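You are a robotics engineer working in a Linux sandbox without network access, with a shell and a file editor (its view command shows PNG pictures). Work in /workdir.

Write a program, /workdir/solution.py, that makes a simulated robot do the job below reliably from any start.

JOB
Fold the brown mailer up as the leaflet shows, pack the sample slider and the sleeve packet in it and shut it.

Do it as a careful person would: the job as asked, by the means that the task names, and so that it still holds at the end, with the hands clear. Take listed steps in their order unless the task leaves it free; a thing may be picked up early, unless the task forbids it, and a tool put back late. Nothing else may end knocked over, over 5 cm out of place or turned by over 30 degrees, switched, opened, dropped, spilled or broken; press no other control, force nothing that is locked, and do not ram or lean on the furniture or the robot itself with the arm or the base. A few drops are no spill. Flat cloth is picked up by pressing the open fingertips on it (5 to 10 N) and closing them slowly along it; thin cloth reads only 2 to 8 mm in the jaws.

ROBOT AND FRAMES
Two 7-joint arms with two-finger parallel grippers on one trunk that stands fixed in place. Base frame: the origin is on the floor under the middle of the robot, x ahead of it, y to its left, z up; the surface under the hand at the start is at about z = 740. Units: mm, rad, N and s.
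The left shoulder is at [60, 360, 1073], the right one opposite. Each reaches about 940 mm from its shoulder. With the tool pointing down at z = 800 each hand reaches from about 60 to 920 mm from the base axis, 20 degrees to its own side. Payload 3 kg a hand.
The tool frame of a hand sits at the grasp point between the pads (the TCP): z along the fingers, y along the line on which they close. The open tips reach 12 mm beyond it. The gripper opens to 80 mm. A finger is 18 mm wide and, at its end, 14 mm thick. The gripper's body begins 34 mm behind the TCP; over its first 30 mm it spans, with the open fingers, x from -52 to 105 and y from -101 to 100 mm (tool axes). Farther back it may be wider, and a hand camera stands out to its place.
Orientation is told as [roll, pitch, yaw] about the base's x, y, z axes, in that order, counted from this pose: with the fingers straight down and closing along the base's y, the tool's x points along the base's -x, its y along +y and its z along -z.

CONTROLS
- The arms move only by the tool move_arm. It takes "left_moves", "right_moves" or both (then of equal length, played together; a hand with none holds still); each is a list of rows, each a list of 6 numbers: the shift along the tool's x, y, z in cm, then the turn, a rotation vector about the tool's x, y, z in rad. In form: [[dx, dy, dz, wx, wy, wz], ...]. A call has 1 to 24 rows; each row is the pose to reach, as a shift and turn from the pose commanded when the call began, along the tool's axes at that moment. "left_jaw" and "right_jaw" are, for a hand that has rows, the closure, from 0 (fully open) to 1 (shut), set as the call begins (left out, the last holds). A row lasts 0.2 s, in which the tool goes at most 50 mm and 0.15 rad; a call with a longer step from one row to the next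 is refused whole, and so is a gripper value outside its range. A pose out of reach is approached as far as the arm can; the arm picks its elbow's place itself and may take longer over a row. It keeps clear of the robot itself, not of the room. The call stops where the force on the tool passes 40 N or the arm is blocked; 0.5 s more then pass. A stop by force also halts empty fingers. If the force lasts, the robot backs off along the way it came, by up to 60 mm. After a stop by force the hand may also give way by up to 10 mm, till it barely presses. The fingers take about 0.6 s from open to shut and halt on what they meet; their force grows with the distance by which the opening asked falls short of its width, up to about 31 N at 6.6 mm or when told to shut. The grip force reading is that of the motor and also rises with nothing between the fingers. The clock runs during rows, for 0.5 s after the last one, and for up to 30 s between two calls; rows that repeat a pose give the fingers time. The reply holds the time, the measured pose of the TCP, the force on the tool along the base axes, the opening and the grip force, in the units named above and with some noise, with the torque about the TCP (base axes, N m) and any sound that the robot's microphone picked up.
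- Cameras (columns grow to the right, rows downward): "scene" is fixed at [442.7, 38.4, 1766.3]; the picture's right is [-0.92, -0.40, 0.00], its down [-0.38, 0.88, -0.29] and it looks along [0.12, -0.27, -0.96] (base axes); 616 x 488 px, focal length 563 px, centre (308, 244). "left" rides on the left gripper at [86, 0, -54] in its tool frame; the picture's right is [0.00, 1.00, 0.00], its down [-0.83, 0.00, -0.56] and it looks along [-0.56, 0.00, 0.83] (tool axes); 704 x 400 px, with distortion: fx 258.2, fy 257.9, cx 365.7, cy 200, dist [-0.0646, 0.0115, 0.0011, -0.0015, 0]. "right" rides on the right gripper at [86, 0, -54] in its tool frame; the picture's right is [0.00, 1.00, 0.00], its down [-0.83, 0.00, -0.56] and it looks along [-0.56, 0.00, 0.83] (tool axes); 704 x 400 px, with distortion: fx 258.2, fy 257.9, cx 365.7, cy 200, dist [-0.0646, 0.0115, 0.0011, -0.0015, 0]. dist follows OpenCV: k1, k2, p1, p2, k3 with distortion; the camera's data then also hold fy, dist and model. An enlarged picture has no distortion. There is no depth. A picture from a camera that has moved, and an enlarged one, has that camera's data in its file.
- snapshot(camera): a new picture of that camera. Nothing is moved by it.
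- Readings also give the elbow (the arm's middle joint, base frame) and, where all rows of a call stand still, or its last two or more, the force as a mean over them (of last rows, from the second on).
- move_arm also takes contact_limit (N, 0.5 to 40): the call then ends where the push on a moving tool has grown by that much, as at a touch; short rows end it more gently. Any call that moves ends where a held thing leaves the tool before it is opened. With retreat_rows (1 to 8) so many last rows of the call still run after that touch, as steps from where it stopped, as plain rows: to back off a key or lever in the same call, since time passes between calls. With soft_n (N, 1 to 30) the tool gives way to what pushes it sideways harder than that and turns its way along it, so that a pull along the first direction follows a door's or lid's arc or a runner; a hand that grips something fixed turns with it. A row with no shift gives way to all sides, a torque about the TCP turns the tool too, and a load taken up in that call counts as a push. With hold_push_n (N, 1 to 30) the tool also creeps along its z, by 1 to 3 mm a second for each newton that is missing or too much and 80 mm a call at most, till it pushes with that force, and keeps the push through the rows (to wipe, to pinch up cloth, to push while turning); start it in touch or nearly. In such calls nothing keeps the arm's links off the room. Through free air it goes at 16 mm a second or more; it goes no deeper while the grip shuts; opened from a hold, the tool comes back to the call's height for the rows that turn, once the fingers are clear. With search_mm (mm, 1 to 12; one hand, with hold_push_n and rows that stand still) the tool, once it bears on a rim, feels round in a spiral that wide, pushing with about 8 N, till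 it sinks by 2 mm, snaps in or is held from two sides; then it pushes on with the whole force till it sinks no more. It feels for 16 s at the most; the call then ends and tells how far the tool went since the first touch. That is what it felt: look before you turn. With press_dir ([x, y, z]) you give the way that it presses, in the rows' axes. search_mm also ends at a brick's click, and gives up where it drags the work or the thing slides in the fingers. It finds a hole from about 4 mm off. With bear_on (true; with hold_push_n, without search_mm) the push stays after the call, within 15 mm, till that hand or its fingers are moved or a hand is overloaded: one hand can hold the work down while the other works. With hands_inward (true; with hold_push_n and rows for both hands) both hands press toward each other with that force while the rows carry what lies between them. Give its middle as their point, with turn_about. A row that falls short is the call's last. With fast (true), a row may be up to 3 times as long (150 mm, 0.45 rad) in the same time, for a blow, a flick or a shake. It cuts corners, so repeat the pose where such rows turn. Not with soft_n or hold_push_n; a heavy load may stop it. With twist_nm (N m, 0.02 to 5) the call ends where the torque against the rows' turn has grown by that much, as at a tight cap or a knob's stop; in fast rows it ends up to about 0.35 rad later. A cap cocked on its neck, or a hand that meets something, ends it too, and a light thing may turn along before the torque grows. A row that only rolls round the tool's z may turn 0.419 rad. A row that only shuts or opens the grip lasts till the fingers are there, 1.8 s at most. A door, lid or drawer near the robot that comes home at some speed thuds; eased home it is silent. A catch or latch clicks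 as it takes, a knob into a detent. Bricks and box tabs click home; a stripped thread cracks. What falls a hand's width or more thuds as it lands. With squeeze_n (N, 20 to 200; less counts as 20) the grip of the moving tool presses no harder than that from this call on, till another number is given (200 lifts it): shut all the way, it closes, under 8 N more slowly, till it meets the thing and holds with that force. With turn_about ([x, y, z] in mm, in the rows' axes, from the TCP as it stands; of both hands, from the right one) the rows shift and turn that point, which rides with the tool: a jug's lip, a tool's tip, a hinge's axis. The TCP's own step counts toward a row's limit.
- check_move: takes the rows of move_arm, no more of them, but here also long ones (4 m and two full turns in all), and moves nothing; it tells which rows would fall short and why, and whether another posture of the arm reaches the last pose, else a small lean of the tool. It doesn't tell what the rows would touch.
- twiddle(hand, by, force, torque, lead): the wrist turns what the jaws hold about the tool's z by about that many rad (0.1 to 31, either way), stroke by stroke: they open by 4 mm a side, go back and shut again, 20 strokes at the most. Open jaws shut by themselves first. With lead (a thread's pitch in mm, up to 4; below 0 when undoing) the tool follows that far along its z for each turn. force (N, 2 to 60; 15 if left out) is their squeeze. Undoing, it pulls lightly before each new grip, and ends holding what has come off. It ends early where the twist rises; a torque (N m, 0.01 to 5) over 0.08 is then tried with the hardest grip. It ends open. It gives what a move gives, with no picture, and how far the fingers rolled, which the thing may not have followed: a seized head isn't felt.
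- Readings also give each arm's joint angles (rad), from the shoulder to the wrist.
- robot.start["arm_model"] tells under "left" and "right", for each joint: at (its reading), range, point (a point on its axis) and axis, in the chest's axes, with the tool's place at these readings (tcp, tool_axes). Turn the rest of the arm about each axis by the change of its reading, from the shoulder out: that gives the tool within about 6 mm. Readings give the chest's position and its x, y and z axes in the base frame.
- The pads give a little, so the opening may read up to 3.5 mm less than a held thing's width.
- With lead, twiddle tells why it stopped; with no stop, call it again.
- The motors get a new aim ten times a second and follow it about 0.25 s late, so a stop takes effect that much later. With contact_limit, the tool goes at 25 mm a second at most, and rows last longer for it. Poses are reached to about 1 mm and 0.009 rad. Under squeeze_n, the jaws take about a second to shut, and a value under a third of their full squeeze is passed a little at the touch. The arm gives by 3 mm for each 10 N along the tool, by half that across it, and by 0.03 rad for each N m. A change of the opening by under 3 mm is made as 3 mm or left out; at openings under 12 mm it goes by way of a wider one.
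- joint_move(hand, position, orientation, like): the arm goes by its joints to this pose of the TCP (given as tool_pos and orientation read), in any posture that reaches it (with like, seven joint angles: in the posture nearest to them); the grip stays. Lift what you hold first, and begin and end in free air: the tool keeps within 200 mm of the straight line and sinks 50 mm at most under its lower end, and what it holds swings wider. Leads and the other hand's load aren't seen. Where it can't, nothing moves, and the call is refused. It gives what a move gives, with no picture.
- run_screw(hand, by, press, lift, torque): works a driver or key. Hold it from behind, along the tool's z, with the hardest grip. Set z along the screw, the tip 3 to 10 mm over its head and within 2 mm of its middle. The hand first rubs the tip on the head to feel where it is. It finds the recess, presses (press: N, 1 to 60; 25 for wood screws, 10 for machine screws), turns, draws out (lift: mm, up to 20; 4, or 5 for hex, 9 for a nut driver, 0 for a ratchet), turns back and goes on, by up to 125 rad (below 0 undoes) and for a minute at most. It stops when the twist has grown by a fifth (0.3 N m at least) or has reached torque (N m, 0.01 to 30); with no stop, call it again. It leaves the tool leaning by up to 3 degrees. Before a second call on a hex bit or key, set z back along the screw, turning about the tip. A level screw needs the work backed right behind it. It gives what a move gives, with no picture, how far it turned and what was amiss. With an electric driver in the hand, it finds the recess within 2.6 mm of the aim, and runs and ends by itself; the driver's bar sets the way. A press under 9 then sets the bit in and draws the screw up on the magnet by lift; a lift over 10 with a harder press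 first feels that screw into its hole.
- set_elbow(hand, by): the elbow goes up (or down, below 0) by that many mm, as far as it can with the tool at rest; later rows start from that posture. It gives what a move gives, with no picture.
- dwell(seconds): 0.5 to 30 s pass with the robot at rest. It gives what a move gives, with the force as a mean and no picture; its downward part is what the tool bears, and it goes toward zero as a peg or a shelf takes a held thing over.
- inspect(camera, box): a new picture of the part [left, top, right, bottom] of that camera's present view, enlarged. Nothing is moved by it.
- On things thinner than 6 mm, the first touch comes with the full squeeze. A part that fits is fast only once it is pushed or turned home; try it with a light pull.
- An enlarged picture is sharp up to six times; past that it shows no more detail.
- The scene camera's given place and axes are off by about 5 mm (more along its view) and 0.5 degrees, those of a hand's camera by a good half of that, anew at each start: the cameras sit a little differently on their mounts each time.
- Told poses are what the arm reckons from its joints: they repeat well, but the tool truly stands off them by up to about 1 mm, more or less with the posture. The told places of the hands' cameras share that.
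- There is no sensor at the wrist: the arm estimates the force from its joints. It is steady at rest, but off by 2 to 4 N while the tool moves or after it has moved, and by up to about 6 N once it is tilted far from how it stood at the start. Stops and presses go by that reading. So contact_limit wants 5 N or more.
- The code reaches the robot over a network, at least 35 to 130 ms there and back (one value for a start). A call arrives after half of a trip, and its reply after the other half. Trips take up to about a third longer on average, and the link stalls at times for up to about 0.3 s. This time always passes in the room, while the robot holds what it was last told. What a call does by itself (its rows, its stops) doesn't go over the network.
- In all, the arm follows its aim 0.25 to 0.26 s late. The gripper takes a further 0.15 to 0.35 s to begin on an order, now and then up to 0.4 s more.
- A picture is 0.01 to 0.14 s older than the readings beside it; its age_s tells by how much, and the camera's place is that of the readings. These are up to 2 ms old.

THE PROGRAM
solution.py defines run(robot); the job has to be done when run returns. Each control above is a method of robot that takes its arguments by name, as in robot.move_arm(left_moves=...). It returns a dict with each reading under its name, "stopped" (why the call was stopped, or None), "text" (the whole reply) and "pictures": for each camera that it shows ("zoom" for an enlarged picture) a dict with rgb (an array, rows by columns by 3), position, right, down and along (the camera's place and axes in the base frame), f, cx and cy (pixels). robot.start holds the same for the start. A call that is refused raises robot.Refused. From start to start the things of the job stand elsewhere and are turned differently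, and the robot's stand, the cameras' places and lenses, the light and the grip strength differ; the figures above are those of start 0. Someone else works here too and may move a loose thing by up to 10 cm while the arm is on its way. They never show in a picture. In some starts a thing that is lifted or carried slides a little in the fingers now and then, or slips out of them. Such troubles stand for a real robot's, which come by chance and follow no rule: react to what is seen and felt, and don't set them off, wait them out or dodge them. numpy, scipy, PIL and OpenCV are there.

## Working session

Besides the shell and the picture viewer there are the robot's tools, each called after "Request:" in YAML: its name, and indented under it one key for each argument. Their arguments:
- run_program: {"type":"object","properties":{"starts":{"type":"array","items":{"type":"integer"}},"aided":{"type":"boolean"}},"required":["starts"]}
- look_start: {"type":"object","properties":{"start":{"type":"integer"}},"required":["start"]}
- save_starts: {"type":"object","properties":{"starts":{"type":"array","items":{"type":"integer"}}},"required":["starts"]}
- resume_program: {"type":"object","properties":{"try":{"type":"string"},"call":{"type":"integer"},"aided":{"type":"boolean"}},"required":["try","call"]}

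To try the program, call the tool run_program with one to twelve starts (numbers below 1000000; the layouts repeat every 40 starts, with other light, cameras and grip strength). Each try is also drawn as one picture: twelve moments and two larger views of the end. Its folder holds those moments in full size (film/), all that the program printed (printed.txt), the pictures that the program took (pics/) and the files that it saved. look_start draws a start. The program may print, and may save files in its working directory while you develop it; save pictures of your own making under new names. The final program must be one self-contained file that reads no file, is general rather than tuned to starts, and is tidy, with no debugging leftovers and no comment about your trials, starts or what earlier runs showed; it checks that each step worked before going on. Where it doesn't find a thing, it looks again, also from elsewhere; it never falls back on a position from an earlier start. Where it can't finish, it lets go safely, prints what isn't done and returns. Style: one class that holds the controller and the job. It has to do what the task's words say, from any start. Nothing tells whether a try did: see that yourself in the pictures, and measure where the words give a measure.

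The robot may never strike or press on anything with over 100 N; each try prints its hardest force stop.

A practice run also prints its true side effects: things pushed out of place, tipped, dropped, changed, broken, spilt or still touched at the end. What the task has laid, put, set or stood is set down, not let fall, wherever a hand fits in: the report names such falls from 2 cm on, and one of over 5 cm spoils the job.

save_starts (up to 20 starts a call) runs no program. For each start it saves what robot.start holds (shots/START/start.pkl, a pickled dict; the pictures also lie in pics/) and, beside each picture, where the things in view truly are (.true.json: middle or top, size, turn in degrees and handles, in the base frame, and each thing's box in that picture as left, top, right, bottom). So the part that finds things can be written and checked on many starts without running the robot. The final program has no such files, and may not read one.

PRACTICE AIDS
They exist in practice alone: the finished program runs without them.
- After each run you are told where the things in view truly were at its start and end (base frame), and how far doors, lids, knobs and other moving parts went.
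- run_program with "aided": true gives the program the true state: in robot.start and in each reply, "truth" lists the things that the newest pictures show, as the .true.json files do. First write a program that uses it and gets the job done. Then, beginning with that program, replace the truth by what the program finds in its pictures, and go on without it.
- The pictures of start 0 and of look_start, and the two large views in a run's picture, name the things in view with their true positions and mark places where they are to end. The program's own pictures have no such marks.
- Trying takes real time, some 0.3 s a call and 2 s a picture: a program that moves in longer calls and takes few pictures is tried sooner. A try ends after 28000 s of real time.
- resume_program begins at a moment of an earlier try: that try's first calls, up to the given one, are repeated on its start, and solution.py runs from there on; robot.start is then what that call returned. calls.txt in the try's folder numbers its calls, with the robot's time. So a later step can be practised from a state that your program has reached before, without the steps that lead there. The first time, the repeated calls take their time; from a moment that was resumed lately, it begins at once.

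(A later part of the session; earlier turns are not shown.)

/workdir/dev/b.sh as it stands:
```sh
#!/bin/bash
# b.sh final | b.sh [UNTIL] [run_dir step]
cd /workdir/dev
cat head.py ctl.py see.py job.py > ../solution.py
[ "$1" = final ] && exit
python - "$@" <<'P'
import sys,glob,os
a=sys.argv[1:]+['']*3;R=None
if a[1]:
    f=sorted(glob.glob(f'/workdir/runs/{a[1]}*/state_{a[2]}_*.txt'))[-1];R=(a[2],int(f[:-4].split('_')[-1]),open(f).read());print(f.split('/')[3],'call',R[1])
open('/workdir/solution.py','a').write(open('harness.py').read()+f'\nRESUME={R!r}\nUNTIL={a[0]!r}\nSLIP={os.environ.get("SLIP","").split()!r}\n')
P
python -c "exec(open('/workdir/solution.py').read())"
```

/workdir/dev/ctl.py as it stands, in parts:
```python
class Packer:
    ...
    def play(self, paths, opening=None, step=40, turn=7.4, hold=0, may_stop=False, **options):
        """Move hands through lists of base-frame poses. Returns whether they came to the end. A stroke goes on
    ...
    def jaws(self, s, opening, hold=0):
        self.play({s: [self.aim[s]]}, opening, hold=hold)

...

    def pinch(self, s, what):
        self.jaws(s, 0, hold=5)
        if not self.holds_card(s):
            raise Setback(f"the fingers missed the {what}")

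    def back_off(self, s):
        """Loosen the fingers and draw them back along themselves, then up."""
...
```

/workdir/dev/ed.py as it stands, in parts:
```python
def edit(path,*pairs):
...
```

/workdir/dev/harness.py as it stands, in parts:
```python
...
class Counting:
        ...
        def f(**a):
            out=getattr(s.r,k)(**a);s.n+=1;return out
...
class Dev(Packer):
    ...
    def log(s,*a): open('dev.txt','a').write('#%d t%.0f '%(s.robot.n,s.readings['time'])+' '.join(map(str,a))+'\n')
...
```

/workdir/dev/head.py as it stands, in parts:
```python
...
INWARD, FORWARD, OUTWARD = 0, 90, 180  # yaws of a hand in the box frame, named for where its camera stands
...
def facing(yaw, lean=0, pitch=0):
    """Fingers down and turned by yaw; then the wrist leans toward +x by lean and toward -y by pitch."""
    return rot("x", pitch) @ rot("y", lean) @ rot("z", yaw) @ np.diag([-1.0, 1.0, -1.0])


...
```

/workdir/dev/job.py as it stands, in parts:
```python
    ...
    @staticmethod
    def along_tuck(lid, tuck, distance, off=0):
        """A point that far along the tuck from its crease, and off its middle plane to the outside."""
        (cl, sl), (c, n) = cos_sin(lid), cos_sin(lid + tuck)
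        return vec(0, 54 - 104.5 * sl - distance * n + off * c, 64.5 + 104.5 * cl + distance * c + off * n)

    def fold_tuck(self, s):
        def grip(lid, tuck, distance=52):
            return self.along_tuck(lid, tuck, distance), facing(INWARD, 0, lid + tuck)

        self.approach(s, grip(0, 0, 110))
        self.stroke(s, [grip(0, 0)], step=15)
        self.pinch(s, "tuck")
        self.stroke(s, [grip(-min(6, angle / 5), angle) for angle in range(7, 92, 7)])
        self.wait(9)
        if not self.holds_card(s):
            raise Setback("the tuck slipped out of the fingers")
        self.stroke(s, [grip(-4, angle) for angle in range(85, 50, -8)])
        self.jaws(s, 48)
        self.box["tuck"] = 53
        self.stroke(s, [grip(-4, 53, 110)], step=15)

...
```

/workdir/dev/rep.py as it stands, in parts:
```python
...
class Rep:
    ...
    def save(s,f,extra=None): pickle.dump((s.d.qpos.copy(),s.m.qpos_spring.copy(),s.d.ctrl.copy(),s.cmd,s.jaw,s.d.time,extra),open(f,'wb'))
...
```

```bash
cd /workdir; cat dev/lg.py; echo; sed -n 1,12p runs/083_start48/dev.txt | cut -c1-330; echo; sed -n 1,10p runs/083_start61/dev.txt | cut -c1-330; echo; sed -n 1,8p runs/083_start52/dev.txt | cut -c1-300
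```

```text
import sys,json,glob,numpy as np
d=sorted(glob.glob(f'/workdir/runs/{sys.argv[1]}'))[-1];a,b=int(sys.argv[2]),int(sys.argv[3]);keys=sys.argv[4:]
for l in open(d+'/log.txt'):
    r=json.loads(l)
    if a<=r['n']<=b:
        f=lambda k:np.round(r[k]).astype(int).tolist()
        print(r['n'],'L',f('left_tool_pos'),f('left_wrist_force'),'%.1f'%r['left_finger_gap'],'R',f('right_tool_pos'),f('right_wrist_force'),'%.1f'%r['right_finger_gap'],*[r['truth'].get(k.replace('_',' ')) for k in keys])

#20 t42 calibrate  true-est(-0.9 0.3 z1 0.3) 
#27 t74     closer 0.84 1.1
#30 t80 pick_up slider true-est(-0.4 0.1 z1 0.2) 
#50 t108 herd 0 true-est(33.9 -49.5 z2 25.1) 
#78 t161   ! stopped in row 1 (left hand): the force on the tool passed its limit at 40 N (the readings are from after the stop); the commanded pose is now the measured one
#78 t161 RETRY Setback('stopped in row 1 (left hand): the force on the tool passed its limit at 40 N (the readings are from after the stop); the commanded pose is now the measured one') at raise_front:872 > pinch:301 > jaws:241 > play:217 true-est(1.8 2.8 z2 1.1) front=88
#111 t218   ! stopped in row 2 (left hand): the force on the tool passed its limit at 40 N (the readings are from after the stop); the commanded pose is now the measured one
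#111 t218 RETRY Setback('stopped in row 2 (left hand): the force on the tool passed its limit at 40 N (the readings are from after the stop); the commanded pose is now the measured one') at raise_front:867 > stroke:263 > play:217 true-est(-0.7 14.0 z2 5.3) front=63
#149 t280 raise_front front~48(48) sh1.00 true-est(3.2 1.3 z1 -0.2) front=89
#169 t326 raise_back back~68(68) sh0.74 true-est(-0.2 0.2 z2 -0.1) back=68
#178 t350     sticks left front ear 0.04
#189 t381 fold_earsL Lbe~91(91) sh0.74 true-est(-0.2 0.5 z2 -0.2) Lfe=90 Lbe=91

#20 t41 calibrate  true-est(-0.7 2.0 z1 0.4) 
#27 t73     closer 0.91 0.5
#30 t79 pick_up packet true-est(-0.1 0.9 z1 0.2) 
#32 t82   ! stopped in row 5 (right hand): the force on the tool changed by as much as was asked; the commanded pose now lies on the row's line, as far along as the tool got
#51 t111 herd 0 true-est(-45.3 -70.5 z2 25.1) 
#79 t162   ! stopped in row 1 (right hand): the force on the tool passed its limit at 40 N (the readings are from after the stop); the commanded pose is now the measured one
#79 t162 RETRY Setback('stopped in row 1 (right hand): the force on the tool passed its limit at 40 N (the readings are from after the stop); the commanded pose is now the measured one') at raise_front:872 > pinch:301 > jaws:241 > play:217 true-est(0.2 3.5 z2 0.8) front=81
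#117 t224 raise_front front~53(53) sh1.00 true-est(1.5 1.6 z2 0.2) front=89
#137 t271 raise_back back~68(69) sh0.69 true-est(-0.4 0.9 z2 0.1) back=69
#146 t294     sticks left front ear 0.00

#20 t44 calibrate  true-est(-0.1 0.2 z1 -0.7) 
#27 t77     closer 0.65 0.9
#30 t84 pick_up packet true-est(0.0 0.5 z1 -0.5) 
#46 t114   ! stopped in row 3 (left hand): the force on the tool passed its limit at 40 N (the readings are from after the stop); the commanded pose is now the measured one
#47 t115 herd 0 true-est(-27.7 -4.8 z2 -9.5) 
#70 t150 herd 0 true-est(-110.1 7.9 z2 -70.6) 
#77 t164     closer 0.74 0.3
#80 t170 pick_up packet true-est(-0.1 0.6 z2 0.1) 
```

```bash
cd /workdir; python dev/lg.py 083_start48 72 80 front; echo; python dev/lg.py 083_start48 106 113 front; echo; python dev/lg.py 083_start61 72 81 front; echo; python dev/lg.py 083_start52 40 48
```

```text
72 L [580, 34, 757] [2, 0, 16] 79.9 R [472, -70, 816] [-6, 0, -1] 79.9 62.1
73 L [580, 33, 757] [2, -1, 15] 79.4 R [472, -70, 816] [-4, 0, -2] 48.8 77.9
74 L [580, 33, 757] [2, -1, 16] 79.4 R [477, -68, 805] [-6, -1, 3] 48.4 76.7
75 L [580, 33, 757] [3, 0, 15] 79.6 R [477, -69, 805] [-6, -2, 1] 16.0 90.3
76 L [580, 33, 757] [3, 0, 15] 79.4 R [480, -71, 791] [-3, 1, 4] 16.0 88.7
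77 L [580, 33, 757] [3, 0, 15] 79.6 R [464, -69, 791] [0, -1, 0] 15.7 73.0
78 L [579, 33, 757] [0, 0, -1] 79.9 R [466, -68, 793] [-1, 0, 2] 2.9 87.9
79 L [579, 33, 758] [2, 1, 0] 79.7 R [466, -68, 793] [-1, 0, 0] 16.9 66.9
80 L [579, 32, 757] [0, 0, 0] 79.9 R [465, -75, 959] [-1, 0, -2] 16.7 48.1

106 L [588, 38, 762] [1, 0, 1] 79.9 R [467, -78, 881] [-1, 0, 1] 79.9 48.1
107 L [588, 38, 757] [-4, 0, 16] 79.9 R [466, -78, 881] [-1, 0, 1] 79.9 48.1
108 L [589, 38, 757] [-2, -1, 16] 79.9 R [471, -78, 797] [-1, 0, 1] 79.9 48.1
109 L [589, 38, 757] [-4, 0, 18] 79.9 R [493, -76, 816] [-3, -1, -1] 79.9 65.7
110 L [589, 38, 757] [-2, -1, 17] 79.9 R [493, -76, 816] [-3, -1, -2] 48.4 82.0
111 L [590, 38, 758] [3, -1, 2] 79.7 R [499, -76, 805] [-1, 0, 0] 48.1 63.2
112 L [589, 38, 758] [1, 1, 1] 79.9 R [498, -74, 805] [-1, 0, 0] 62.3 56.3
113 L [589, 38, 758] [0, 1, 1] 79.9 R [472, -65, 960] [-2, 0, 0] 62.1 48.1

72 L [442, 34, 758] [-4, 0, 20] 80.0 R [302, -71, 749] [1, 1, 0] 80.0 0.0
73 L [443, 34, 758] [0, 0, 18] 80.0 R [335, -71, 816] [-4, 1, -2] 80.0 63.0
74 L [444, 34, 758] [1, -1, 18] 80.0 R [336, -71, 815] [-2, 2, -2] 48.6 80.2
75 L [444, 34, 758] [0, -1, 19] 80.0 R [341, -69, 806] [-3, 0, 1] 48.4 80.3
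76 L [444, 34, 758] [1, -1, 18] 80.0 R [342, -70, 805] [-3, -1, 0] 17.2 97.9
77 L [444, 34, 758] [1, -1, 17] 80.0 R [344, -71, 792] [-2, -2, 4] 17.0 97.9
78 L [444, 34, 758] [2, -1, 18] 80.0 R [328, -70, 791] [2, -1, -1] 16.6 79.6
79 L [444, 34, 758] [2, 0, 1] 80.0 R [328, -70, 793] [0, 0, 1] 11.4 81.4
80 L [444, 34, 758] [1, 0, 1] 79.8 R [328, -70, 792] [0, -1, 0] 25.6 68.9
81 L [444, 34, 758] [1, 0, 0] 80.0 R [328, -77, 960] [1, 0, 0] 25.6 52.9

41 L [563, 244, 762] [1, -1, 1] 0.0 R [603, -124, 762] [0, -1, 1] 0.0
42 L [563, 244, 754] [0, -1, 1] 0.0 R [604, -124, 754] [1, 0, 2] 0.0
43 L [563, 244, 754] [0, -1, 1] 0.0 R [604, -124, 754] [1, 0, 2] 0.0
44 L [570, 230, 754] [-1, 0, 1] 0.0 R [596, -110, 754] [1, -2, 1] 0.0
45 L [588, 209, 753] [0, 0, -1] 0.0 R [573, -134, 754] [0, -1, 0] 0.0
46 L [595, 202, 753] [0, -1, 0] 0.0 R [564, -140, 753] [0, -1, 1] 0.0
47 L [594, 202, 853] [0, -1, -1] 0.0 R [564, -141, 852] [-1, -1, 0] 0.0
48 L [420, 220, 1240] [1, -1, 0] 80.0 R [420, -220, 1240] [1, -1, 0] 79.8
```

```bash
cd /workdir; grep -n "" runs/083_start60/dev.txt | sed -n 10,32p | cut -c1-260; python dev/lg.py 083_start60 216 258 right_outer_wall right_wall_top right_inner_wall 2>&1 | cut -c1-170; python - <<'P'
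import json
l=open('/workdir/runs/083_start60/log.txt').readlines()[-1]
print(list(json.loads(l)['truth'].keys()))
P
```

```text
10:#139 t284 raise_back back~68(69) sh0.70 true-est(-1.6 0.3 z2 -0.4) back=69
11:#148 t308     sticks left front ear 0.08
12:#159 t338 fold_earsL Lbe~91(92) sh0.71 true-est(-1.6 0.9 z2 -0.2) Lfe=90 Lbe=92
13:#183 t387     sticks right front ear 0.00
14:#194 t417 fold_earsR Rbe~91(92) sh0.76 true-est(0.2 -0.0 z2 -0.1) Rbe=92 front=84 Rfe=88
15:#208 t444 raise_sideR Router~46(46) sh0.76 true-est(0.5 0.0 z2 -0.2) Router=46 back=70
16:#257 t537 RETRY Setback("the right wall's tabs did not click home") at roll_side:1059 true-est(1.3 0.0 z2 -0.6) Rbe=90 front=91 Rinner=68 Rtop=40 Router=52 Lbe=89 back=88
17:#282 t585   ! heard: click, click
18:#292 t602 roll_sideR  sh0.71 true-est(0.3 -0.1 z2 -0.6) front=90 Rinner=91 Rtop=88 Router=90
19:#321 t650 raise_sideL Rwing~-6(-1) Louter~46(46) sh0.75 true-est(-1.6 0.9 z2 -0.6) Louter=46
20:#336 t680   ! heard: click, click
21:#350 t702 roll_sideL Rwing~-7(-1) sh0.68 true-est(-4.0 -0.2 z4 -0.1) Louter=90 Ltop=89 Linner=90 back=90
22:#360 t716 let_go  sh0.99 true-est(-0.5 0.5 z1 0.4) 
23:#364 t724     closer 0.80 1.1
24:#367 t729 pick_up slider true-est(-0.5 0.5 z1 0.4) 
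25:#370 t734     glance True 1.00 true-est(-0.5 0.5 z1 0.4) 
26:#382 t758 packslider  sh0.99 true-est(-0.4 0.3 z1 0.2)  S[-34, 1, 11, -90] P[331, 93, 8, -25]
27:#386 t763     closer 0.85 0.2
28:#389 t769 pick_up packet true-est(-0.4 0.3 z1 0.2) 
29:#392 t773     glance True 0.99 true-est(-0.4 0.3 z1 0.2) 
30:#404 t796 packpacket  sh0.99 true-est(-1.3 0.3 z1 0.2)  S[-33, 1, 11, -90] P[34, 4, 11, 89]
31:#430 t849 fold_wingL Lwing~89(90) sh0.99 true-est(-1.0 0.5 z1 0.1) Lwing=90
32:#456 t903 fold_wingR Rwing~89(90) sh0.91 true-est(-1.1 0.5 z1 -0.3) Rwing=90
216 L [372, 72, 771] [-2, 0, 17] 2.7 R [504, -196, 878] [-3, 1, -1] 79.8 None None None
217 L [372, 72, 771] [-1, 2, 14] 2.7 R [430, -290, 959] [-3, 2, 0] 79.8 None None None
218 L [372, 72, 771] [-3, 1, 17] 2.7 R [348, -179, 1090] [-1, -1, 0] 79.8 None None None
219 L [372, 72, 771] [-2, 1, 17] 2.7 R [349, -179, 1090] [-2, -1, 0] 79.8 None None None
221 L [372, 72, 771] [-2, 2, 17] 2.7 R [429, -289, 960] [-3, -1, -2] 79.8 None None None
222 L [372, 72, 771] [-2, 2, 17] 2.7 R [430, -290, 960] [-5, 0, -1] 79.8 None None None
223 L [372, 72, 771] [-2, 1, 17] 2.7 R [433, -238, 894] [-4, 0, 0] 79.8 None None None
224 L [372, 72, 771] [-2, 0, 16] 2.7 R [433, -237, 814] [-4, 0, 1] 41.8 None None None
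225 L [372, 73, 771] [-1, 3, 16] 2.7 R [429, -80, 800] [-3, 0, 3] 42.0 None None None
226 L [372, 72, 771] [-1, 2, 14] 2.7 R [428, -74, 775] [-1, -2, 2] 42.1 None None None
227 L [372, 73, 771] [-1, 3, 16] 2.7 R [428, -78, 776] [-1, -1, 1] 32.4 None None None
228 L [372, 73, 771] [-1, 3, 14] 2.7 R [429, -84, 776] [-3, -3, 1] 20.2 None None None
229 L [372, 73, 771] [-1, 5, 14] 2.7 R [429, -88, 776] [-1, -8, 2] 9.1 None None None
230 L [372, 73, 771] [-1, 4, 15] 2.7 R [429, -88, 775] [-2, 0, 1] 9.1 None None None
231 L [372, 73, 771] [-1, 4, 14] 2.7 R [429, -89, 775] [-2, 1, 1] 9.1 None None None
232 L [372, 73, 771] [-1, 4, 14] 2.7 R [429, -88, 775] [-2, 0, 1] 15.3 None None None
233 L [372, 73, 771] [-1, 3, 14] 2.7 R [429, -89, 775] [-2, -1, 2] 9.4 None None None
234 L [372, 72, 771] [1, 3, 11] 2.7 R [430, -89, 773] [-5, -6, 22] 9.7 None None None
235 L [372, 73, 771] [-1, 4, 14] 2.7 R [429, -89, 775] [0, -1, 0] 9.6 None None None
236 L [372, 72, 771] [-2, 3, 16] 2.7 R [429, -90, 775] [0, -2, 0] 9.1 None None None
237 L [372, 72, 771] [0, 2, 13] 2.7 R [429, -90, 775] [0, -2, 0] 9.1 None None None
238 L [372, 72, 771] [-1, 3, 15] 2.7 R [429, -90, 776] [0, 0, 0] 15.3 None None None
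239 L [372, 72, 771] [0, 3, 15] 2.7 R [429, -90, 776] [0, -1, 0] 9.3 None None None
240 L [372, 72, 771] [2, 3, 12] 2.7 R [430, -90, 773] [-6, -6, 28] 9.9 None None None
241 L [372, 72, 771] [-2, 4, 13] 2.7 R [429, -90, 775] [0, -1, 0] 9.6 None None None
242 L [372, 72, 771] [-2, 4, 14] 2.7 R [429, -90, 775] [-1, -2, 0] 9.1 None None None
243 L [372, 72, 771] [-2, 4, 14] 2.7 R [429, -90, 775] [-1, -1, 0] 9.1 None None None
244 L [372, 72, 771] [-1, 2, 14] 2.7 R [429, -90, 776] [0, 0, -1] 15.3 None None None
245 L [372, 72, 771] [-1, 2, 13] 2.7 R [429, -90, 775] [0, -1, -1] 9.3 None None None
246 L [372, 72, 771] [-1, 2, 14] 2.7 R [430, -90, 773] [-12, -8, 34] 9.9 None None None
247 L [372, 72, 771] [-1, 3, 13] 2.7 R [430, -90, 775] [-1, 0, -1] 9.6 None None None
248 L [372, 72, 771] [-1, 3, 13] 2.7 R [430, -90, 775] [-1, -2, 0] 9.1 None None None
249 L [372, 72, 771] [-1, 3, 13] 2.7 R [430, -90, 775] [-1, -2, 0] 9.1 None None None
250 L [372, 72, 771] [0, 2, 13] 2.7 R [429, -90, 775] [-2, 0, 1] 15.3 None None None
251 L [372, 72, 771] [0, 2, 13] 2.7 R [429, -90, 775] [-1, -3, 2] 9.3 None None None
252 L [372, 72, 771] [1, 2, 14] 2.7 R [430, -90, 773] [-9, -10, 34] 10.1 None None None
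253 L [372, 72, 771] [-1, 4, 13] 2.7 R [430, -90, 774] [0, -2, 2] 9.7 None None None
254 L [372, 72, 771] [2, 2, 11] 2.7 R [430, -90, 773] [-10, -10, 36] 10.0 None None None
255 L [372, 72, 771] [1, 3, 13] 2.7 R [430, -90, 775] [-1, -2, 1] 9.7 None None None
256 L [372, 72, 771] [1, 2, 14] 2.7 R [430, -90, 775] [-1, -1, 0] 23.8 None None None
257 L [372, 72, 771] [2, 1, 15] 2.7 R [432, -195, 882] [-3, -2, 0] 23.6 None None None
258 L [372, 72, 771] [1, 0, 14] 2.7 R [432, -195, 882] [-3, -2, 0] 37.6 None None None
['mailer', 'slider', 'inside', 'packet', 'right top', 'lid', 'front', 'right front ear', 'tuck', 'back', 'right back ear', 'right wing', 'right inner', 'right outer', 'left top', 'left front ear']
```

```bash
cd /workdir/dev; mkdir -p bak3; cp head.py ctl.py see.py job.py harness.py bak3/; cat ed.py; python - <<'P'
from ed import edit
edit('ctl.py',('''    def pinch(self, s, what):
        self.jaws(s, 0, hold=5)
''','''    def pinch(self, s, what):
        """Shut the fingers on card; the jolt of their first touch may halt them once."""
        path = {s: [self.aim[s]]}
        if not self.play(path, 0, hold=5, may_stop=True):
            self.play(path, 0, hold=5)
'''))
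edit('job.py',('''    def along_tuck(lid, tuck, distance, off=0):
        """A point that far along the tuck from its crease, and off its middle plane to the outside."""''','''    def along_tuck(lid, tuck, far, off=0):
        """A point so far along the tuck from its crease, and off its middle plane to the outside."""'''),
('''54 - 104.5 * sl - distance * n + off * c, 64.5 + 104.5 * cl + distance * c + off * n)''','''54 - 104.5 * sl - far * n + off * c, 64.5 + 104.5 * cl + far * c + off * n)'''),
('''    def fold_tuck(self, s):
        def grip(lid, tuck, distance=52):
            return self.along_tuck(lid, tuck, distance), facing(INWARD, 0, lid + tuck)
''','''    def fold_tuck(self, s):
        """Bend the tuck forward by its free edge and hold it until its crease has set."""
        def grip(lid, tuck, far=52):
            return self.along_tuck(lid, tuck, far), facing(INWARD, 0, lid + tuck)
'''))
P
awk 'length>120{print FILENAME": "FNR": "length}' head.py ctl.py see.py job.py; ./b.sh raise_front 083_start48 raise_front; ls ../pics | head -30; find ../runs -name "*zoom*.png" | head
```

```text
def edit(path,*pairs):
    s=open(path).read()
    for p in pairs:
        if len(p)==2:
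            assert s.count(p[0])==1,(s.count(p[0]),p[0]);s=s.replace(*p)
        else:
            i=s.index(p[0]);k=s.index(p[1],i) if p[1] else len(s);s=s[:i]+p[2]+s[k:]
    open(path,'w').write(s)
083_start48 call 20
../runs/030_start6/pics/165_zoom.png
../runs/031_start6/pics/170_zoom.png
../runs/003_start2/pics/011_zoom.png
../runs/003_start2/pics/004_zoom.png
../runs/003_start2/pics/008_zoom.png
../runs/003_start2/pics/005_zoom.png
../runs/003_start2/pics/012_zoom.png
../runs/003_start2/pics/009_zoom.png
../runs/003_start2/pics/010_zoom.png
../runs/006_start3/pics/008_zoom.png
```

Request:
resume_program:
  try: "083_start48"
  call: 20
  aided: true

```text
start 48: the program ran to its end; ended at 138 s after 59 calls; force stops 0; side effects: sample box front is still touched; picture: runs/084_start48/film.png
truly, at the start (base frame, mm): brown mailer middle [580.0, 9.0, 741.0], turned -116.0 degrees; sample slider middle [577.0, 348.0, 749.0], turned 35.0 degrees; brown mailer inside top [584.0, 8.0, 743.0], turned -116.0 degrees; sleeve packet middle [644.0, -448.0, 749.0], turned -115.0 degrees; brown mailer right back ear middle [606.0, -130.0, 741.0], turned to 0.0 degrees (shut 90.0, open 0.0); brown mailer right lid wing middle [686.0, -160.0, 741.0], turned to 0.0 degrees (shut 90.0, open 0.0); brown mailer right inner wall middle [495.0, -165.0, 741.0], turned to 0.0 degrees (shut 90.0, open 0.0); brown mailer right wall top middle [510.0, -134.0, 741.0], turned to 0.0 degrees (shut 90.0, open 0.0); brown mailer left inner wall middle [666.0, 183.0, 741.0], turned to 0.0 degrees (shut 90.0, open 0.0); brown mailer right outer wall middle [525.0, -103.0, 741.0], turned to -0.0 degrees (shut 90.0, open 0.0); brown mailer left wall top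 middle [651.0, 153.0, 741.0], turned to 0.0 degrees (shut 90.0, open 0.0); brown mailer left outer wall middle [635.0, 121.0, 741.0], turned to -0.0 degrees (shut 90.0, open 0.0); brown mailer left front ear middle [555.0, 149.0, 741.0], turned to -0.0 degrees (shut 90.0, open 0.0); brown mailer back wall middle [657.0, -29.0, 741.0], turned to -0.0 degrees (shut 90.0, open 0.0); brown mailer lid middle [732.0, -66.0, 741.0], turned to -0.0 degrees (shut 90.0, open 0.0); brown mailer right front ear middle [455.0, -56.0, 741.0], turned to -0.0 degrees (shut 90.0, open 0.0)
truly, at the end (base frame, mm): brown mailer middle [520.0, -4.0, 742.0], turned -91.0 degrees; sample slider middle [625.0, 381.0, 749.0], turned 35.0 degrees; brown mailer inside top [524.0, -4.0, 743.0], turned -91.0 degrees; sleeve packet middle [644.0, -448.0, 749.0], turned -115.0 degrees; brown mailer right front ear middle [463.0, -116.0, 772.0], turned to 0.0 degrees (shut 90.0, open 0.0); brown mailer back wall middle [605.0, -5.0, 742.0], turned to 0.0 degrees (shut 90.0, open 0.0); brown mailer front wall middle [465.0, -3.0, 773.0], turned to 89.2 degrees (shut 90.0, open 0.0); brown mailer left back ear middle [606.0, 108.0, 742.0], turned to 0.1 degrees (shut 90.0, open 0.0); brown mailer right outer wall middle [517.0, -129.0, 742.0], turned to 0.1 degrees (shut 90.0, open 0.0); brown mailer left outer wall middle [522.0, 121.0, 742.0], turned to 0.1 degrees (shut 90.0, open 0.0); brown mailer right wall top middle [517.0, -164.0, 742.0], turned to 0.0 degrees (shut 90.0, open 0.0); brown mailer lid middle [689.0, -7.0, 742.0], turned to 0.0 degrees (shut 90.0, open 0.0); brown mailer left lid wing middle [691.0, 98.0, 742.0], turned to 0.0 degrees (shut 90.0, open 0.0); brown mailer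 left front ear middle [468.0, 111.0, 772.0], turned to 0.5 degrees (shut 90.0, open 0.0); brown mailer left wall top middle [523.0, 156.0, 742.0], turned to -0.0 degrees (shut 90.0, open 0.0); brown mailer right inner wall middle [516.0, -198.0, 742.0], turned to -0.0 degrees (shut 90.0, open 0.0)
truly, parts that move: brown mailer right back ear turns from 90 (shut) to 0 (open) degrees: 0 at the start, 0 to 0.4 on the way, 0.4 at the end; brown mailer right lid wing turns from 90 (shut) to 0 (open) degrees: 0 at the start, 0 to 0 on the way, 0 at the end; brown mailer right inner wall turns from 90 (shut) to 0 (open) degrees: 0 at the start, 0 to 0 on the way, -0 at the end; brown mailer right wall top turns from 90 (shut) to 0 (open) degrees: 0 at the start, 0 to 0 on the way, 0 at the end; brown mailer left inner wall turns from 90 (shut) to 0 (open) degrees: 0 at the start, 0 to 0 on the way, -0 at the end; brown mailer right outer wall turns from 90 (shut) to 0 (open) degrees: -0 at the start, -0 to 0.1 on the way, 0.1 at the end; brown mailer left wall top turns from 90 (shut) to 0 (open) degrees: 0 at the start, 0 to 0 on the way, -0 at the end; brown mailer left outer wall turns from 90 (shut) to 0 (open) degrees: -0 at the start, -0 to 0.1 on the way, 0.1 at the end
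OK
```

```bash
cd /workdir; cut -c1-250 runs/084_start48/dev.txt; ls runs/001* runs/002* runs/001*/pics runs/002*/pics | head -60
```

```text
#27 t53     closer 0.84 0.7
#30 t58 pick_up slider true-est(-0.3 0.3 z1 0.2) 
#50 t85 herd 0 true-est(34.0 -49.6 z2 25.1) 
#79 t138 raise_front front~1(-0) sh1.00 true-est(3.7 0.9 z2 0.1) front=89
#79 t138 OK grip 30.8 edge 440.0ls: cannot access 'runs/001*': No such file or directory
ls: cannot access 'runs/002*': No such file or directory
ls: cannot access 'runs/001*/pics': No such file or directory
ls: cannot access 'runs/002*/pics': No such file or directory
```

```bash
cd /workdir; python - <<'P'
import glob
from PIL import Image
fs=sorted(glob.glob('runs/003_start2/pics/*zoom.png'))
ims=[Image.open(f).convert('RGB') for f in fs]
print([(f[-12:],i.size) for f,i in zip(fs,ims)])
W=500
ims=[i.resize((W,int(W*i.size[1]/i.size[0]))) for i in ims]
H=max(i.size[1] for i in ims)
o=Image.new('RGB',(W*3,H*((len(ims)+2)//3)))
for k,i in enumerate(ims): o.paste(i,(W*(k%3),H*(k//3)))
o.save('/tmp/leaf.png');print(o.size)
P
```

```text
[('004_zoom.png', (616, 488)), ('005_zoom.png', (616, 488)), ('008_zoom.png', (704, 397)), ('009_zoom.png', (704, 397)), ('010_zoom.png', (704, 397)), ('011_zoom.png', (704, 397)), ('012_zoom.png', (704, 397))]
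(1500, 1188)
```

View /tmp/leaf.png

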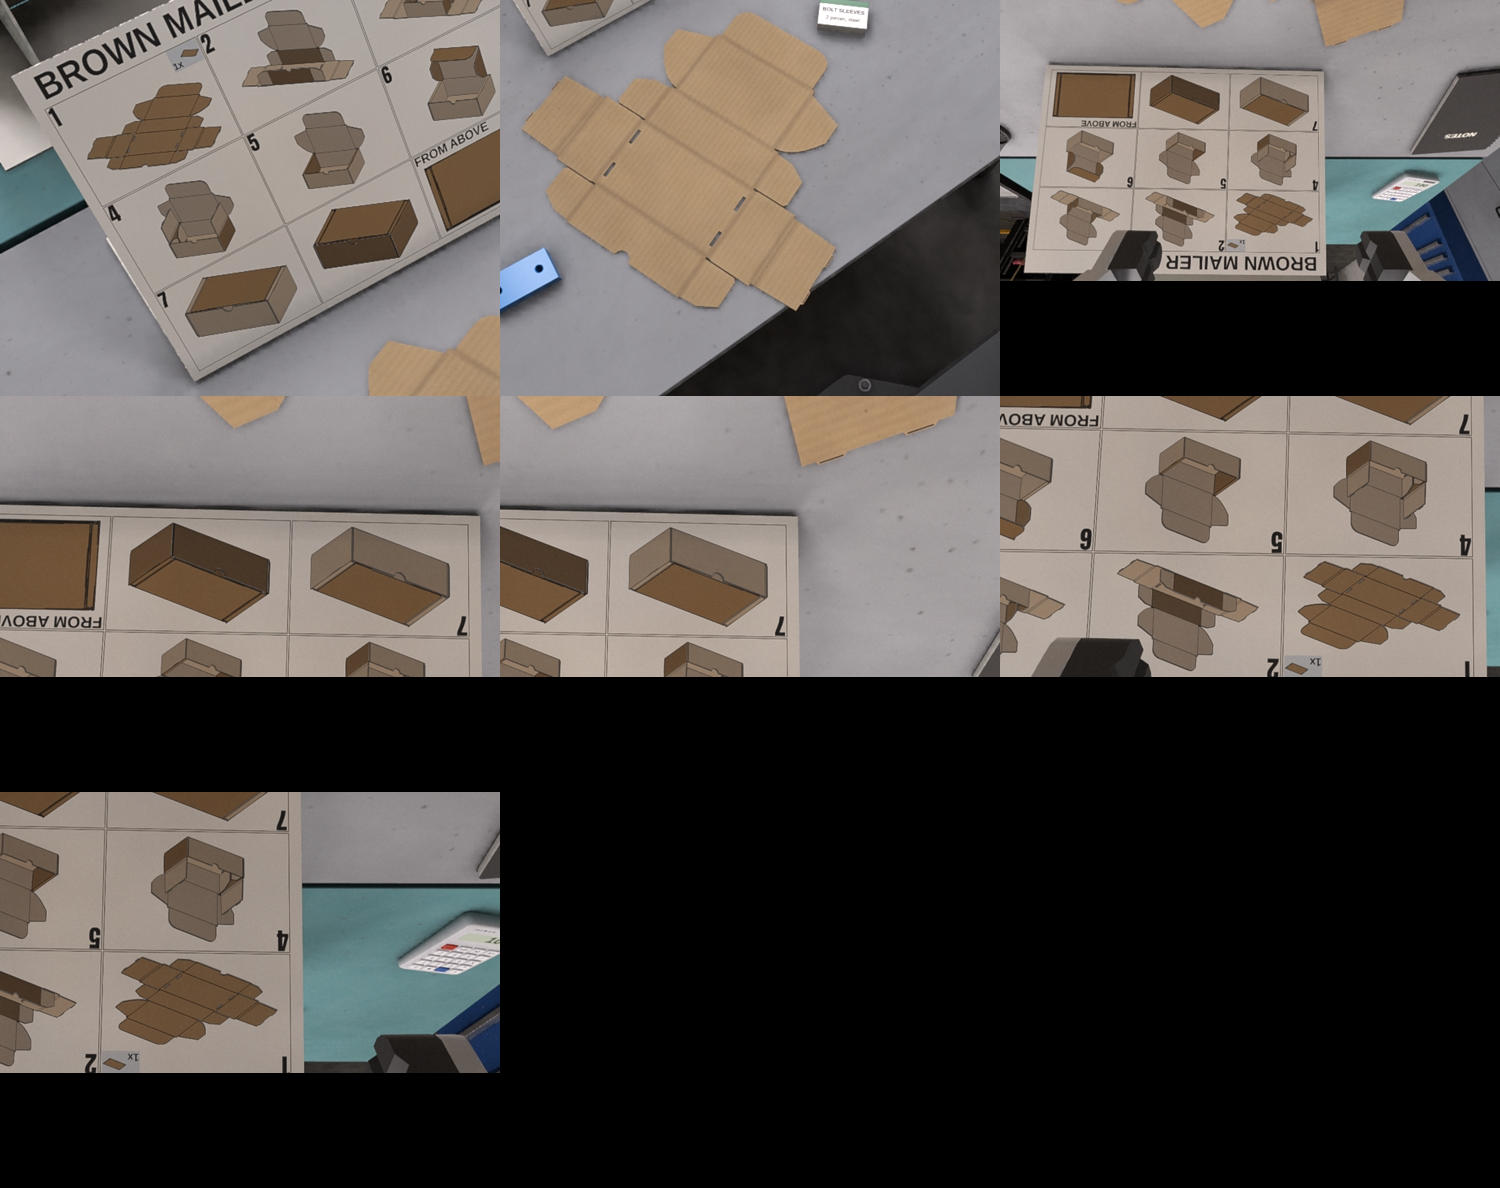

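```bash
cd /workdir; dev/b.sh; tail -3 solution.py
```

```text
RESUME=None
UNTIL=''
SLIP=[]
```

Request:
run_program:
  starts: [63,64,65,66,67,68,69,70,71,72,73,74]
  aided: true

```text
start 63: the program ran to its end; ended at 829 s after 422 calls; force stops 0; side effects: none; picture: runs/085_start63/film.png
truly, at the start (base frame, mm): brown mailer middle [472.0, 43.0, 741.0], turned -62.0 degrees; sample slider middle [603.0, 331.0, 749.0], turned -159.0 degrees; brown mailer inside top [475.0, 45.0, 743.0], turned -62.0 degrees; sleeve packet middle [409.0, -205.0, 749.0], turned -125.0 degrees; brown mailer left lid wing middle [573.0, 215.0, 741.0], turned to 0.0 degrees (shut 90.0, open 0.0); brown mailer left back ear middle [493.0, 183.0, 741.0], turned to 0.0 degrees (shut 90.0, open 0.0); brown mailer right inner wall middle [562.0, -129.0, 741.0], turned to 0.0 degrees (shut 90.0, open 0.0); brown mailer right wall top middle [546.0, -99.0, 741.0], turned to 0.0 degrees (shut 90.0, open 0.0); brown mailer tuck flap middle [693.0, 159.0, 741.0], turned to -0.0 degrees (shut 90.0, open 0.0); brown mailer left inner wall middle [382.0, 215.0, 741.0], turned to 0.0 degrees (shut 90.0, open 0.0); brown mailer right outer wall middle [530.0, -68.0, 741.0], turned to -0.0 degrees (shut 90.0, open 0.0); brown mailer lid middle [622.0, 122.0, 741.0], turned to -0.0 degrees (shut 90.0, open 0.0); brown mailer right back ear middle [599.0, -19.0, 741.0], turned to 0.0 degrees (shut 90.0, open 0.0); brown mailer left wall top middle [397.0, 184.0, 741.0], turned to 0.0 degrees (shut 90.0, open 0.0); brown mailer left outer wall middle [414.0, 153.0, 741.0], turned to -0.0 degrees (shut 90.0, open 0.0); brown mailer right front ear middle [451.0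, -97.0, 741.0], turned to -0.0 degrees (shut 90.0, open 0.0)
truly, at the end (base frame, mm): brown mailer right wall top middle [399.0, 3.0, 805.0], turned to 87.9 degrees (shut 90.0, open 0.0); brown mailer lid middle [489.0, 3.0, 802.0], turned to 91.5 degrees (shut 90.0, open 0.0); brown mailer front wall middle [489.0, 58.0, 773.0], turned to 89.4 degrees (shut 90.0, open 0.0); brown mailer tuck flap middle [489.0, 55.0, 772.0], turned to 88.1 degrees (shut 90.0, open 0.0); brown mailer back wall middle [490.0, -50.0, 773.0], turned to 91.0 degrees (shut 90.0, open 0.0); brown mailer right lid wing middle [408.0, 2.0, 779.0], turned to 90.6 degrees (shut 90.0, open 0.0); brown mailer right outer wall middle [396.0, 3.0, 773.0], turned to 89.6 degrees (shut 90.0, open 0.0); brown mailer left wall top middle [580.0, 4.0, 805.0], turned to 89.4 degrees (shut 90.0, open 0.0); brown mailer left inner wall middle [576.0, 4.0, 774.0], turned to 90.0 degrees (shut 90.0, open 0.0); brown mailer left outer wall middle [583.0, 4.0, 773.0], turned to 89.6 degrees (shut 90.0, open 0.0)
truly, parts that move: brown mailer left lid wing turns from 90 (shut) to 0 (open) degrees: 0 at the start, -0.2 to 158.5 on the way, 90.6 at the end; brown mailer left back ear turns from 90 (shut) to 0 (open) degrees: 0 at the start, -0.3 to 158.3 on the way, 89.5 at the end; brown mailer right inner wall turns from 90 (shut) to 0 (open) degrees: 0 at the start, 0 to 110.8 on the way, 91.4 at the end; brown mailer right wall top turns from 90 (shut) to 0 (open) degrees: 0 at the start, 0 to 89.9 on the way, 87.9 at the end; brown mailer tuck flap turns from 90 (shut) to 0 (open) degrees: -0 at the start, -0 to 105.6 on the way, 88.1 at the end; brown mailer left inner wall turns from 90 (shut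) to 0 (open) degrees: 0 at the start, 0 to 108.5 on the way, 90 at the end; brown mailer right outer wall turns from 90 (shut) to 0 (open) degrees: -0 at the start, -2.2 to 90.3 on the way, 89.6 at the end; brown mailer lid turns from 90 (shut) to 0 (open) degrees: -0 at the start, -4 to 91.5 on the way, 91.5 at the end
OK

start 64: the program ran to its end; ended at 849 s after 435 calls; force stops 0; side effects: none; picture: runs/085_start64/film.png
truly, at the start (base frame, mm): brown mailer middle [459.0, -36.0, 741.0], turned -96.0 degrees; sample slider middle [354.0, 345.0, 749.0], turned 176.0 degrees; brown mailer inside top [463.0, -37.0, 743.0], turned -96.0 degrees; sleeve packet middle [625.0, -344.0, 749.0], turned 163.0 degrees; brown mailer right inner wall middle [439.0, -229.0, 741.0], turned to 0.0 degrees (shut 90.0, open 0.0); brown mailer right wall top middle [442.0, -195.0, 741.0], turned to 0.0 degrees (shut 90.0, open 0.0); brown mailer right outer wall middle [446.0, -161.0, 741.0], turned to -0.0 degrees (shut 90.0, open 0.0); brown mailer right back ear middle [531.0, -158.0, 741.0], turned to 0.0 degrees (shut 90.0, open 0.0); brown mailer right front ear middle [364.0, -140.0, 741.0], turned to -0.0 degrees (shut 90.0, open 0.0); brown mailer left inner wall middle [480.0, 157.0, 741.0], turned to 0.0 degrees (shut 90.0, open 0.0); brown mailer left wall top middle [476.0, 123.0, 741.0], turned to 0.0 degrees (shut 90.0, open 0.0); brown mailer right lid wing middle [617.0, -159.0, 741.0], turned to 0.0 degrees (shut 90.0, open 0.0); brown mailer left outer wall middle [473.0, 88.0, 741.0], turned to -0.0 degrees (shut 90.0, open 0.0); brown mailer left back ear middle [555.0, 68.0, 741.0], turned to 0.0 degrees (shut 90.0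, open 0.0); brown mailer left front ear middle [388.0, 86.0, 741.0], turned to -0.0 degrees (shut 90.0, open 0.0); brown mailer back wall middle [544.0, -45.0, 741.0], turned to -0.0 degrees (shut 90.0, open 0.0)
truly, at the end (base frame, mm): brown mailer right wall top middle [399.0, 4.0, 805.0], turned to 88.8 degrees (shut 90.0, open 0.0); brown mailer lid middle [489.0, 4.0, 803.0], turned to 91.2 degrees (shut 90.0, open 0.0); brown mailer front wall middle [489.0, 59.0, 773.0], turned to 89.4 degrees (shut 90.0, open 0.0); brown mailer tuck flap middle [489.0, 56.0, 773.0], turned to 88.3 degrees (shut 90.0, open 0.0); brown mailer back wall middle [489.0, -49.0, 773.0], turned to 90.9 degrees (shut 90.0, open 0.0); brown mailer right lid wing middle [407.0, 3.0, 779.0], turned to 90.9 degrees (shut 90.0, open 0.0); brown mailer right outer wall middle [395.0, 4.0, 773.0], turned to 89.6 degrees (shut 90.0, open 0.0); brown mailer left wall top middle [579.0, 5.0, 805.0], turned to 88.7 degrees (shut 90.0, open 0.0); brown mailer left inner wall middle [575.0, 5.0, 774.0], turned to 90.7 degrees (shut 90.0, open 0.0); brown mailer left outer wall middle [582.0, 5.0, 773.0], turned to 89.6 degrees (shut 90.0, open 0.0)
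truly, parts that move: brown mailer right inner wall turns from 90 (shut) to 0 (open) degrees: 0 at the start, 0 to 109.8 on the way, 90.5 at the end; brown mailer right wall top turns from 90 (shut) to 0 (open) degrees: 0 at the start, 0 to 98.9 on the way, 88.8 at the end; brown mailer right outer wall turns from 90 (shut) to 0 (open) degrees: -0 at the start, -2.3 to 90.4 on the way, 89.6 at the end; brown mailer right back ear turns from 90 (shut) to 0 (open) degrees: 0 at the start, -0.5 to 160.9 on the way, 89.5 at the end; brown mailer right front ear turns from 90 (shut) to 0 (open) degrees: -0 at the start, -0 to 155.4 on the way, 89.5 at the end; brown mailer left inner wall turns from 90 (shut) to 0 (open) degrees: 0 at the start, 0 to 108.2 on the way, 90.7 at the end; brown mailer left wall top turns from 90 (shut) to 0 (open) degrees: 0 at the start, 0 to 98.6 on the way, 88.7 at the end; brown mailer right lid wing turns from 90 (shut) to 0 (open) degrees: 0 at the start, -1.4 to 158.9 on the way, 90.9 at the end
OK

start 65: the program ran to its end; ended at 942 s after 486 calls; force stops 1, the hardest at 40 N; side effects: none; picture: runs/085_start65/film.png
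truly, at the start (base frame, mm): brown mailer middle [623.0, -51.0, 741.0], turned 177.0 degrees; sample slider middle [519.0, 128.0, 749.0], turned -45.0 degrees; brown mailer inside top [622.0, -55.0, 743.0], turned 177.0 degrees; sleeve packet middle [710.0, -425.0, 749.0], turned -9.0 degrees; brown mailer right front ear middle [513.0, 38.0, 741.0], turned to -0.0 degrees (shut 90.0, open 0.0); brown mailer front wall middle [627.0, 34.0, 741.0], turned to 0.0 degrees (shut 90.0, open 0.0); brown mailer right outer wall middle [498.0, -45.0, 741.0], turned to -0.0 degrees (shut 90.0, open 0.0); brown mailer right wall top middle [463.0, -43.0, 741.0], turned to -0.0 degrees (shut 90.0, open 0.0); brown mailer right inner wall middle [429.0, -42.0, 741.0], turned to -0.0 degrees (shut 90.0, open 0.0); brown mailer left front ear middle [740.0, 28.0, 741.0], turned to -0.0 degrees (shut 90.0, open 0.0); brown mailer right back ear middle [505.0, -130.0, 741.0], turned to 0.0 degrees (shut 90.0, open 0.0); brown mailer back wall middle [619.0, -137.0, 741.0], turned to -0.0 degrees (shut 90.0, open 0.0); brown mailer left outer wall middle [747.0, -57.0, 741.0], turned to -0.0 degrees (shut 90.0, open 0.0); brown mailer left wall top middle [782.0, -59.0, 741.0], turned to 0.0 degrees (shut 90.0, open 0.0); brown mailer right lid wing middle [510.0, -216.0, 741.0], turned to 0.0 degrees (shut 90.0, open 0.0); brown mailer left back ear middle [732.0, -140.0, 741.0], turned to 0.0 degrees (shut 90.0, open 0.0)
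truly, at the end (base frame, mm): brown mailer middle [518.0, 4.0, 741.0], turned 180.0 degrees; brown mailer right wall top middle [428.0, 4.0, 805.0], turned to 87.6 degrees (shut 90.0, open 0.0); brown mailer lid middle [518.0, 4.0, 803.0], turned to 91.0 degrees (shut 90.0, open 0.0); brown mailer front wall middle [518.0, 59.0, 773.0], turned to 89.4 degrees (shut 90.0, open 0.0); brown mailer tuck flap middle [518.0, 56.0, 773.0], turned to 88.6 degrees (shut 90.0, open 0.0); brown mailer back wall middle [518.0, -49.0, 773.0], turned to 90.9 degrees (shut 90.0, open 0.0); brown mailer right lid wing middle [436.0, 3.0, 780.0], turned to 90.2 degrees (shut 90.0, open 0.0); brown mailer right inner wall middle [431.0, 4.0, 774.0], turned to 91.7 degrees (shut 90.0, open 0.0); brown mailer right outer wall middle [424.0, 4.0, 773.0], turned to 89.6 degrees (shut 90.0, open 0.0); brown mailer left wall top middle [608.0, 4.0, 805.0], turned to 88.5 degrees (shut 90.0, open 0.0); brown mailer left inner wall middle [604.0, 4.0, 774.0], turned to 90.9 degrees (shut 90.0, open 0.0); brown mailer left outer wall middle [611.0, 4.0, 773.0], turned to 89.6 degrees (shut 90.0, open 0.0)
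truly, parts that move: brown mailer right front ear turns from 90 (shut) to 0 (open) degrees: -0 at the start, -0 to 155.8 on the way, 89.5 at the end; brown mailer front wall turns from 90 (shut) to 0 (open) degrees: 0 at the start, -4.6 to 93.3 on the way, 89.4 at the end; brown mailer right outer wall turns from 90 (shut) to 0 (open) degrees: -0 at the start, -2.7 to 90.4 on the way, 89.6 at the end; brown mailer right wall top turns from 90 (shut) to 0 (open) degrees: -0 at the start, -0 to 98.6 on the way, 87.6 at the end; brown mailer right inner wall turns from 90 (shut) to 0 (open) degrees: -0 at the start, -0 to 111.3 on the way, 91.7 at the end; brown mailer left front ear turns from 90 (shut) to 0 (open) degrees: -0 at the start, -1.4 to 159.5 on the way, 89.5 at the end; brown mailer right back ear turns from 90 (shut) to 0 (open) degrees: 0 at the start, -0.7 to 159.4 on the way, 89.5 at the end; brown mailer back wall turns from 90 (shut) to 0 (open) degrees: -0 at the start, -0.3 to 138.2 on the way, 90.9 at the end
Trying again: the slider slipped out of the fingers.
OK

start 66: the program ran to its end; ended at 842 s after 423 calls; force stops 0; side effects: none; picture: runs/085_start66/film.png
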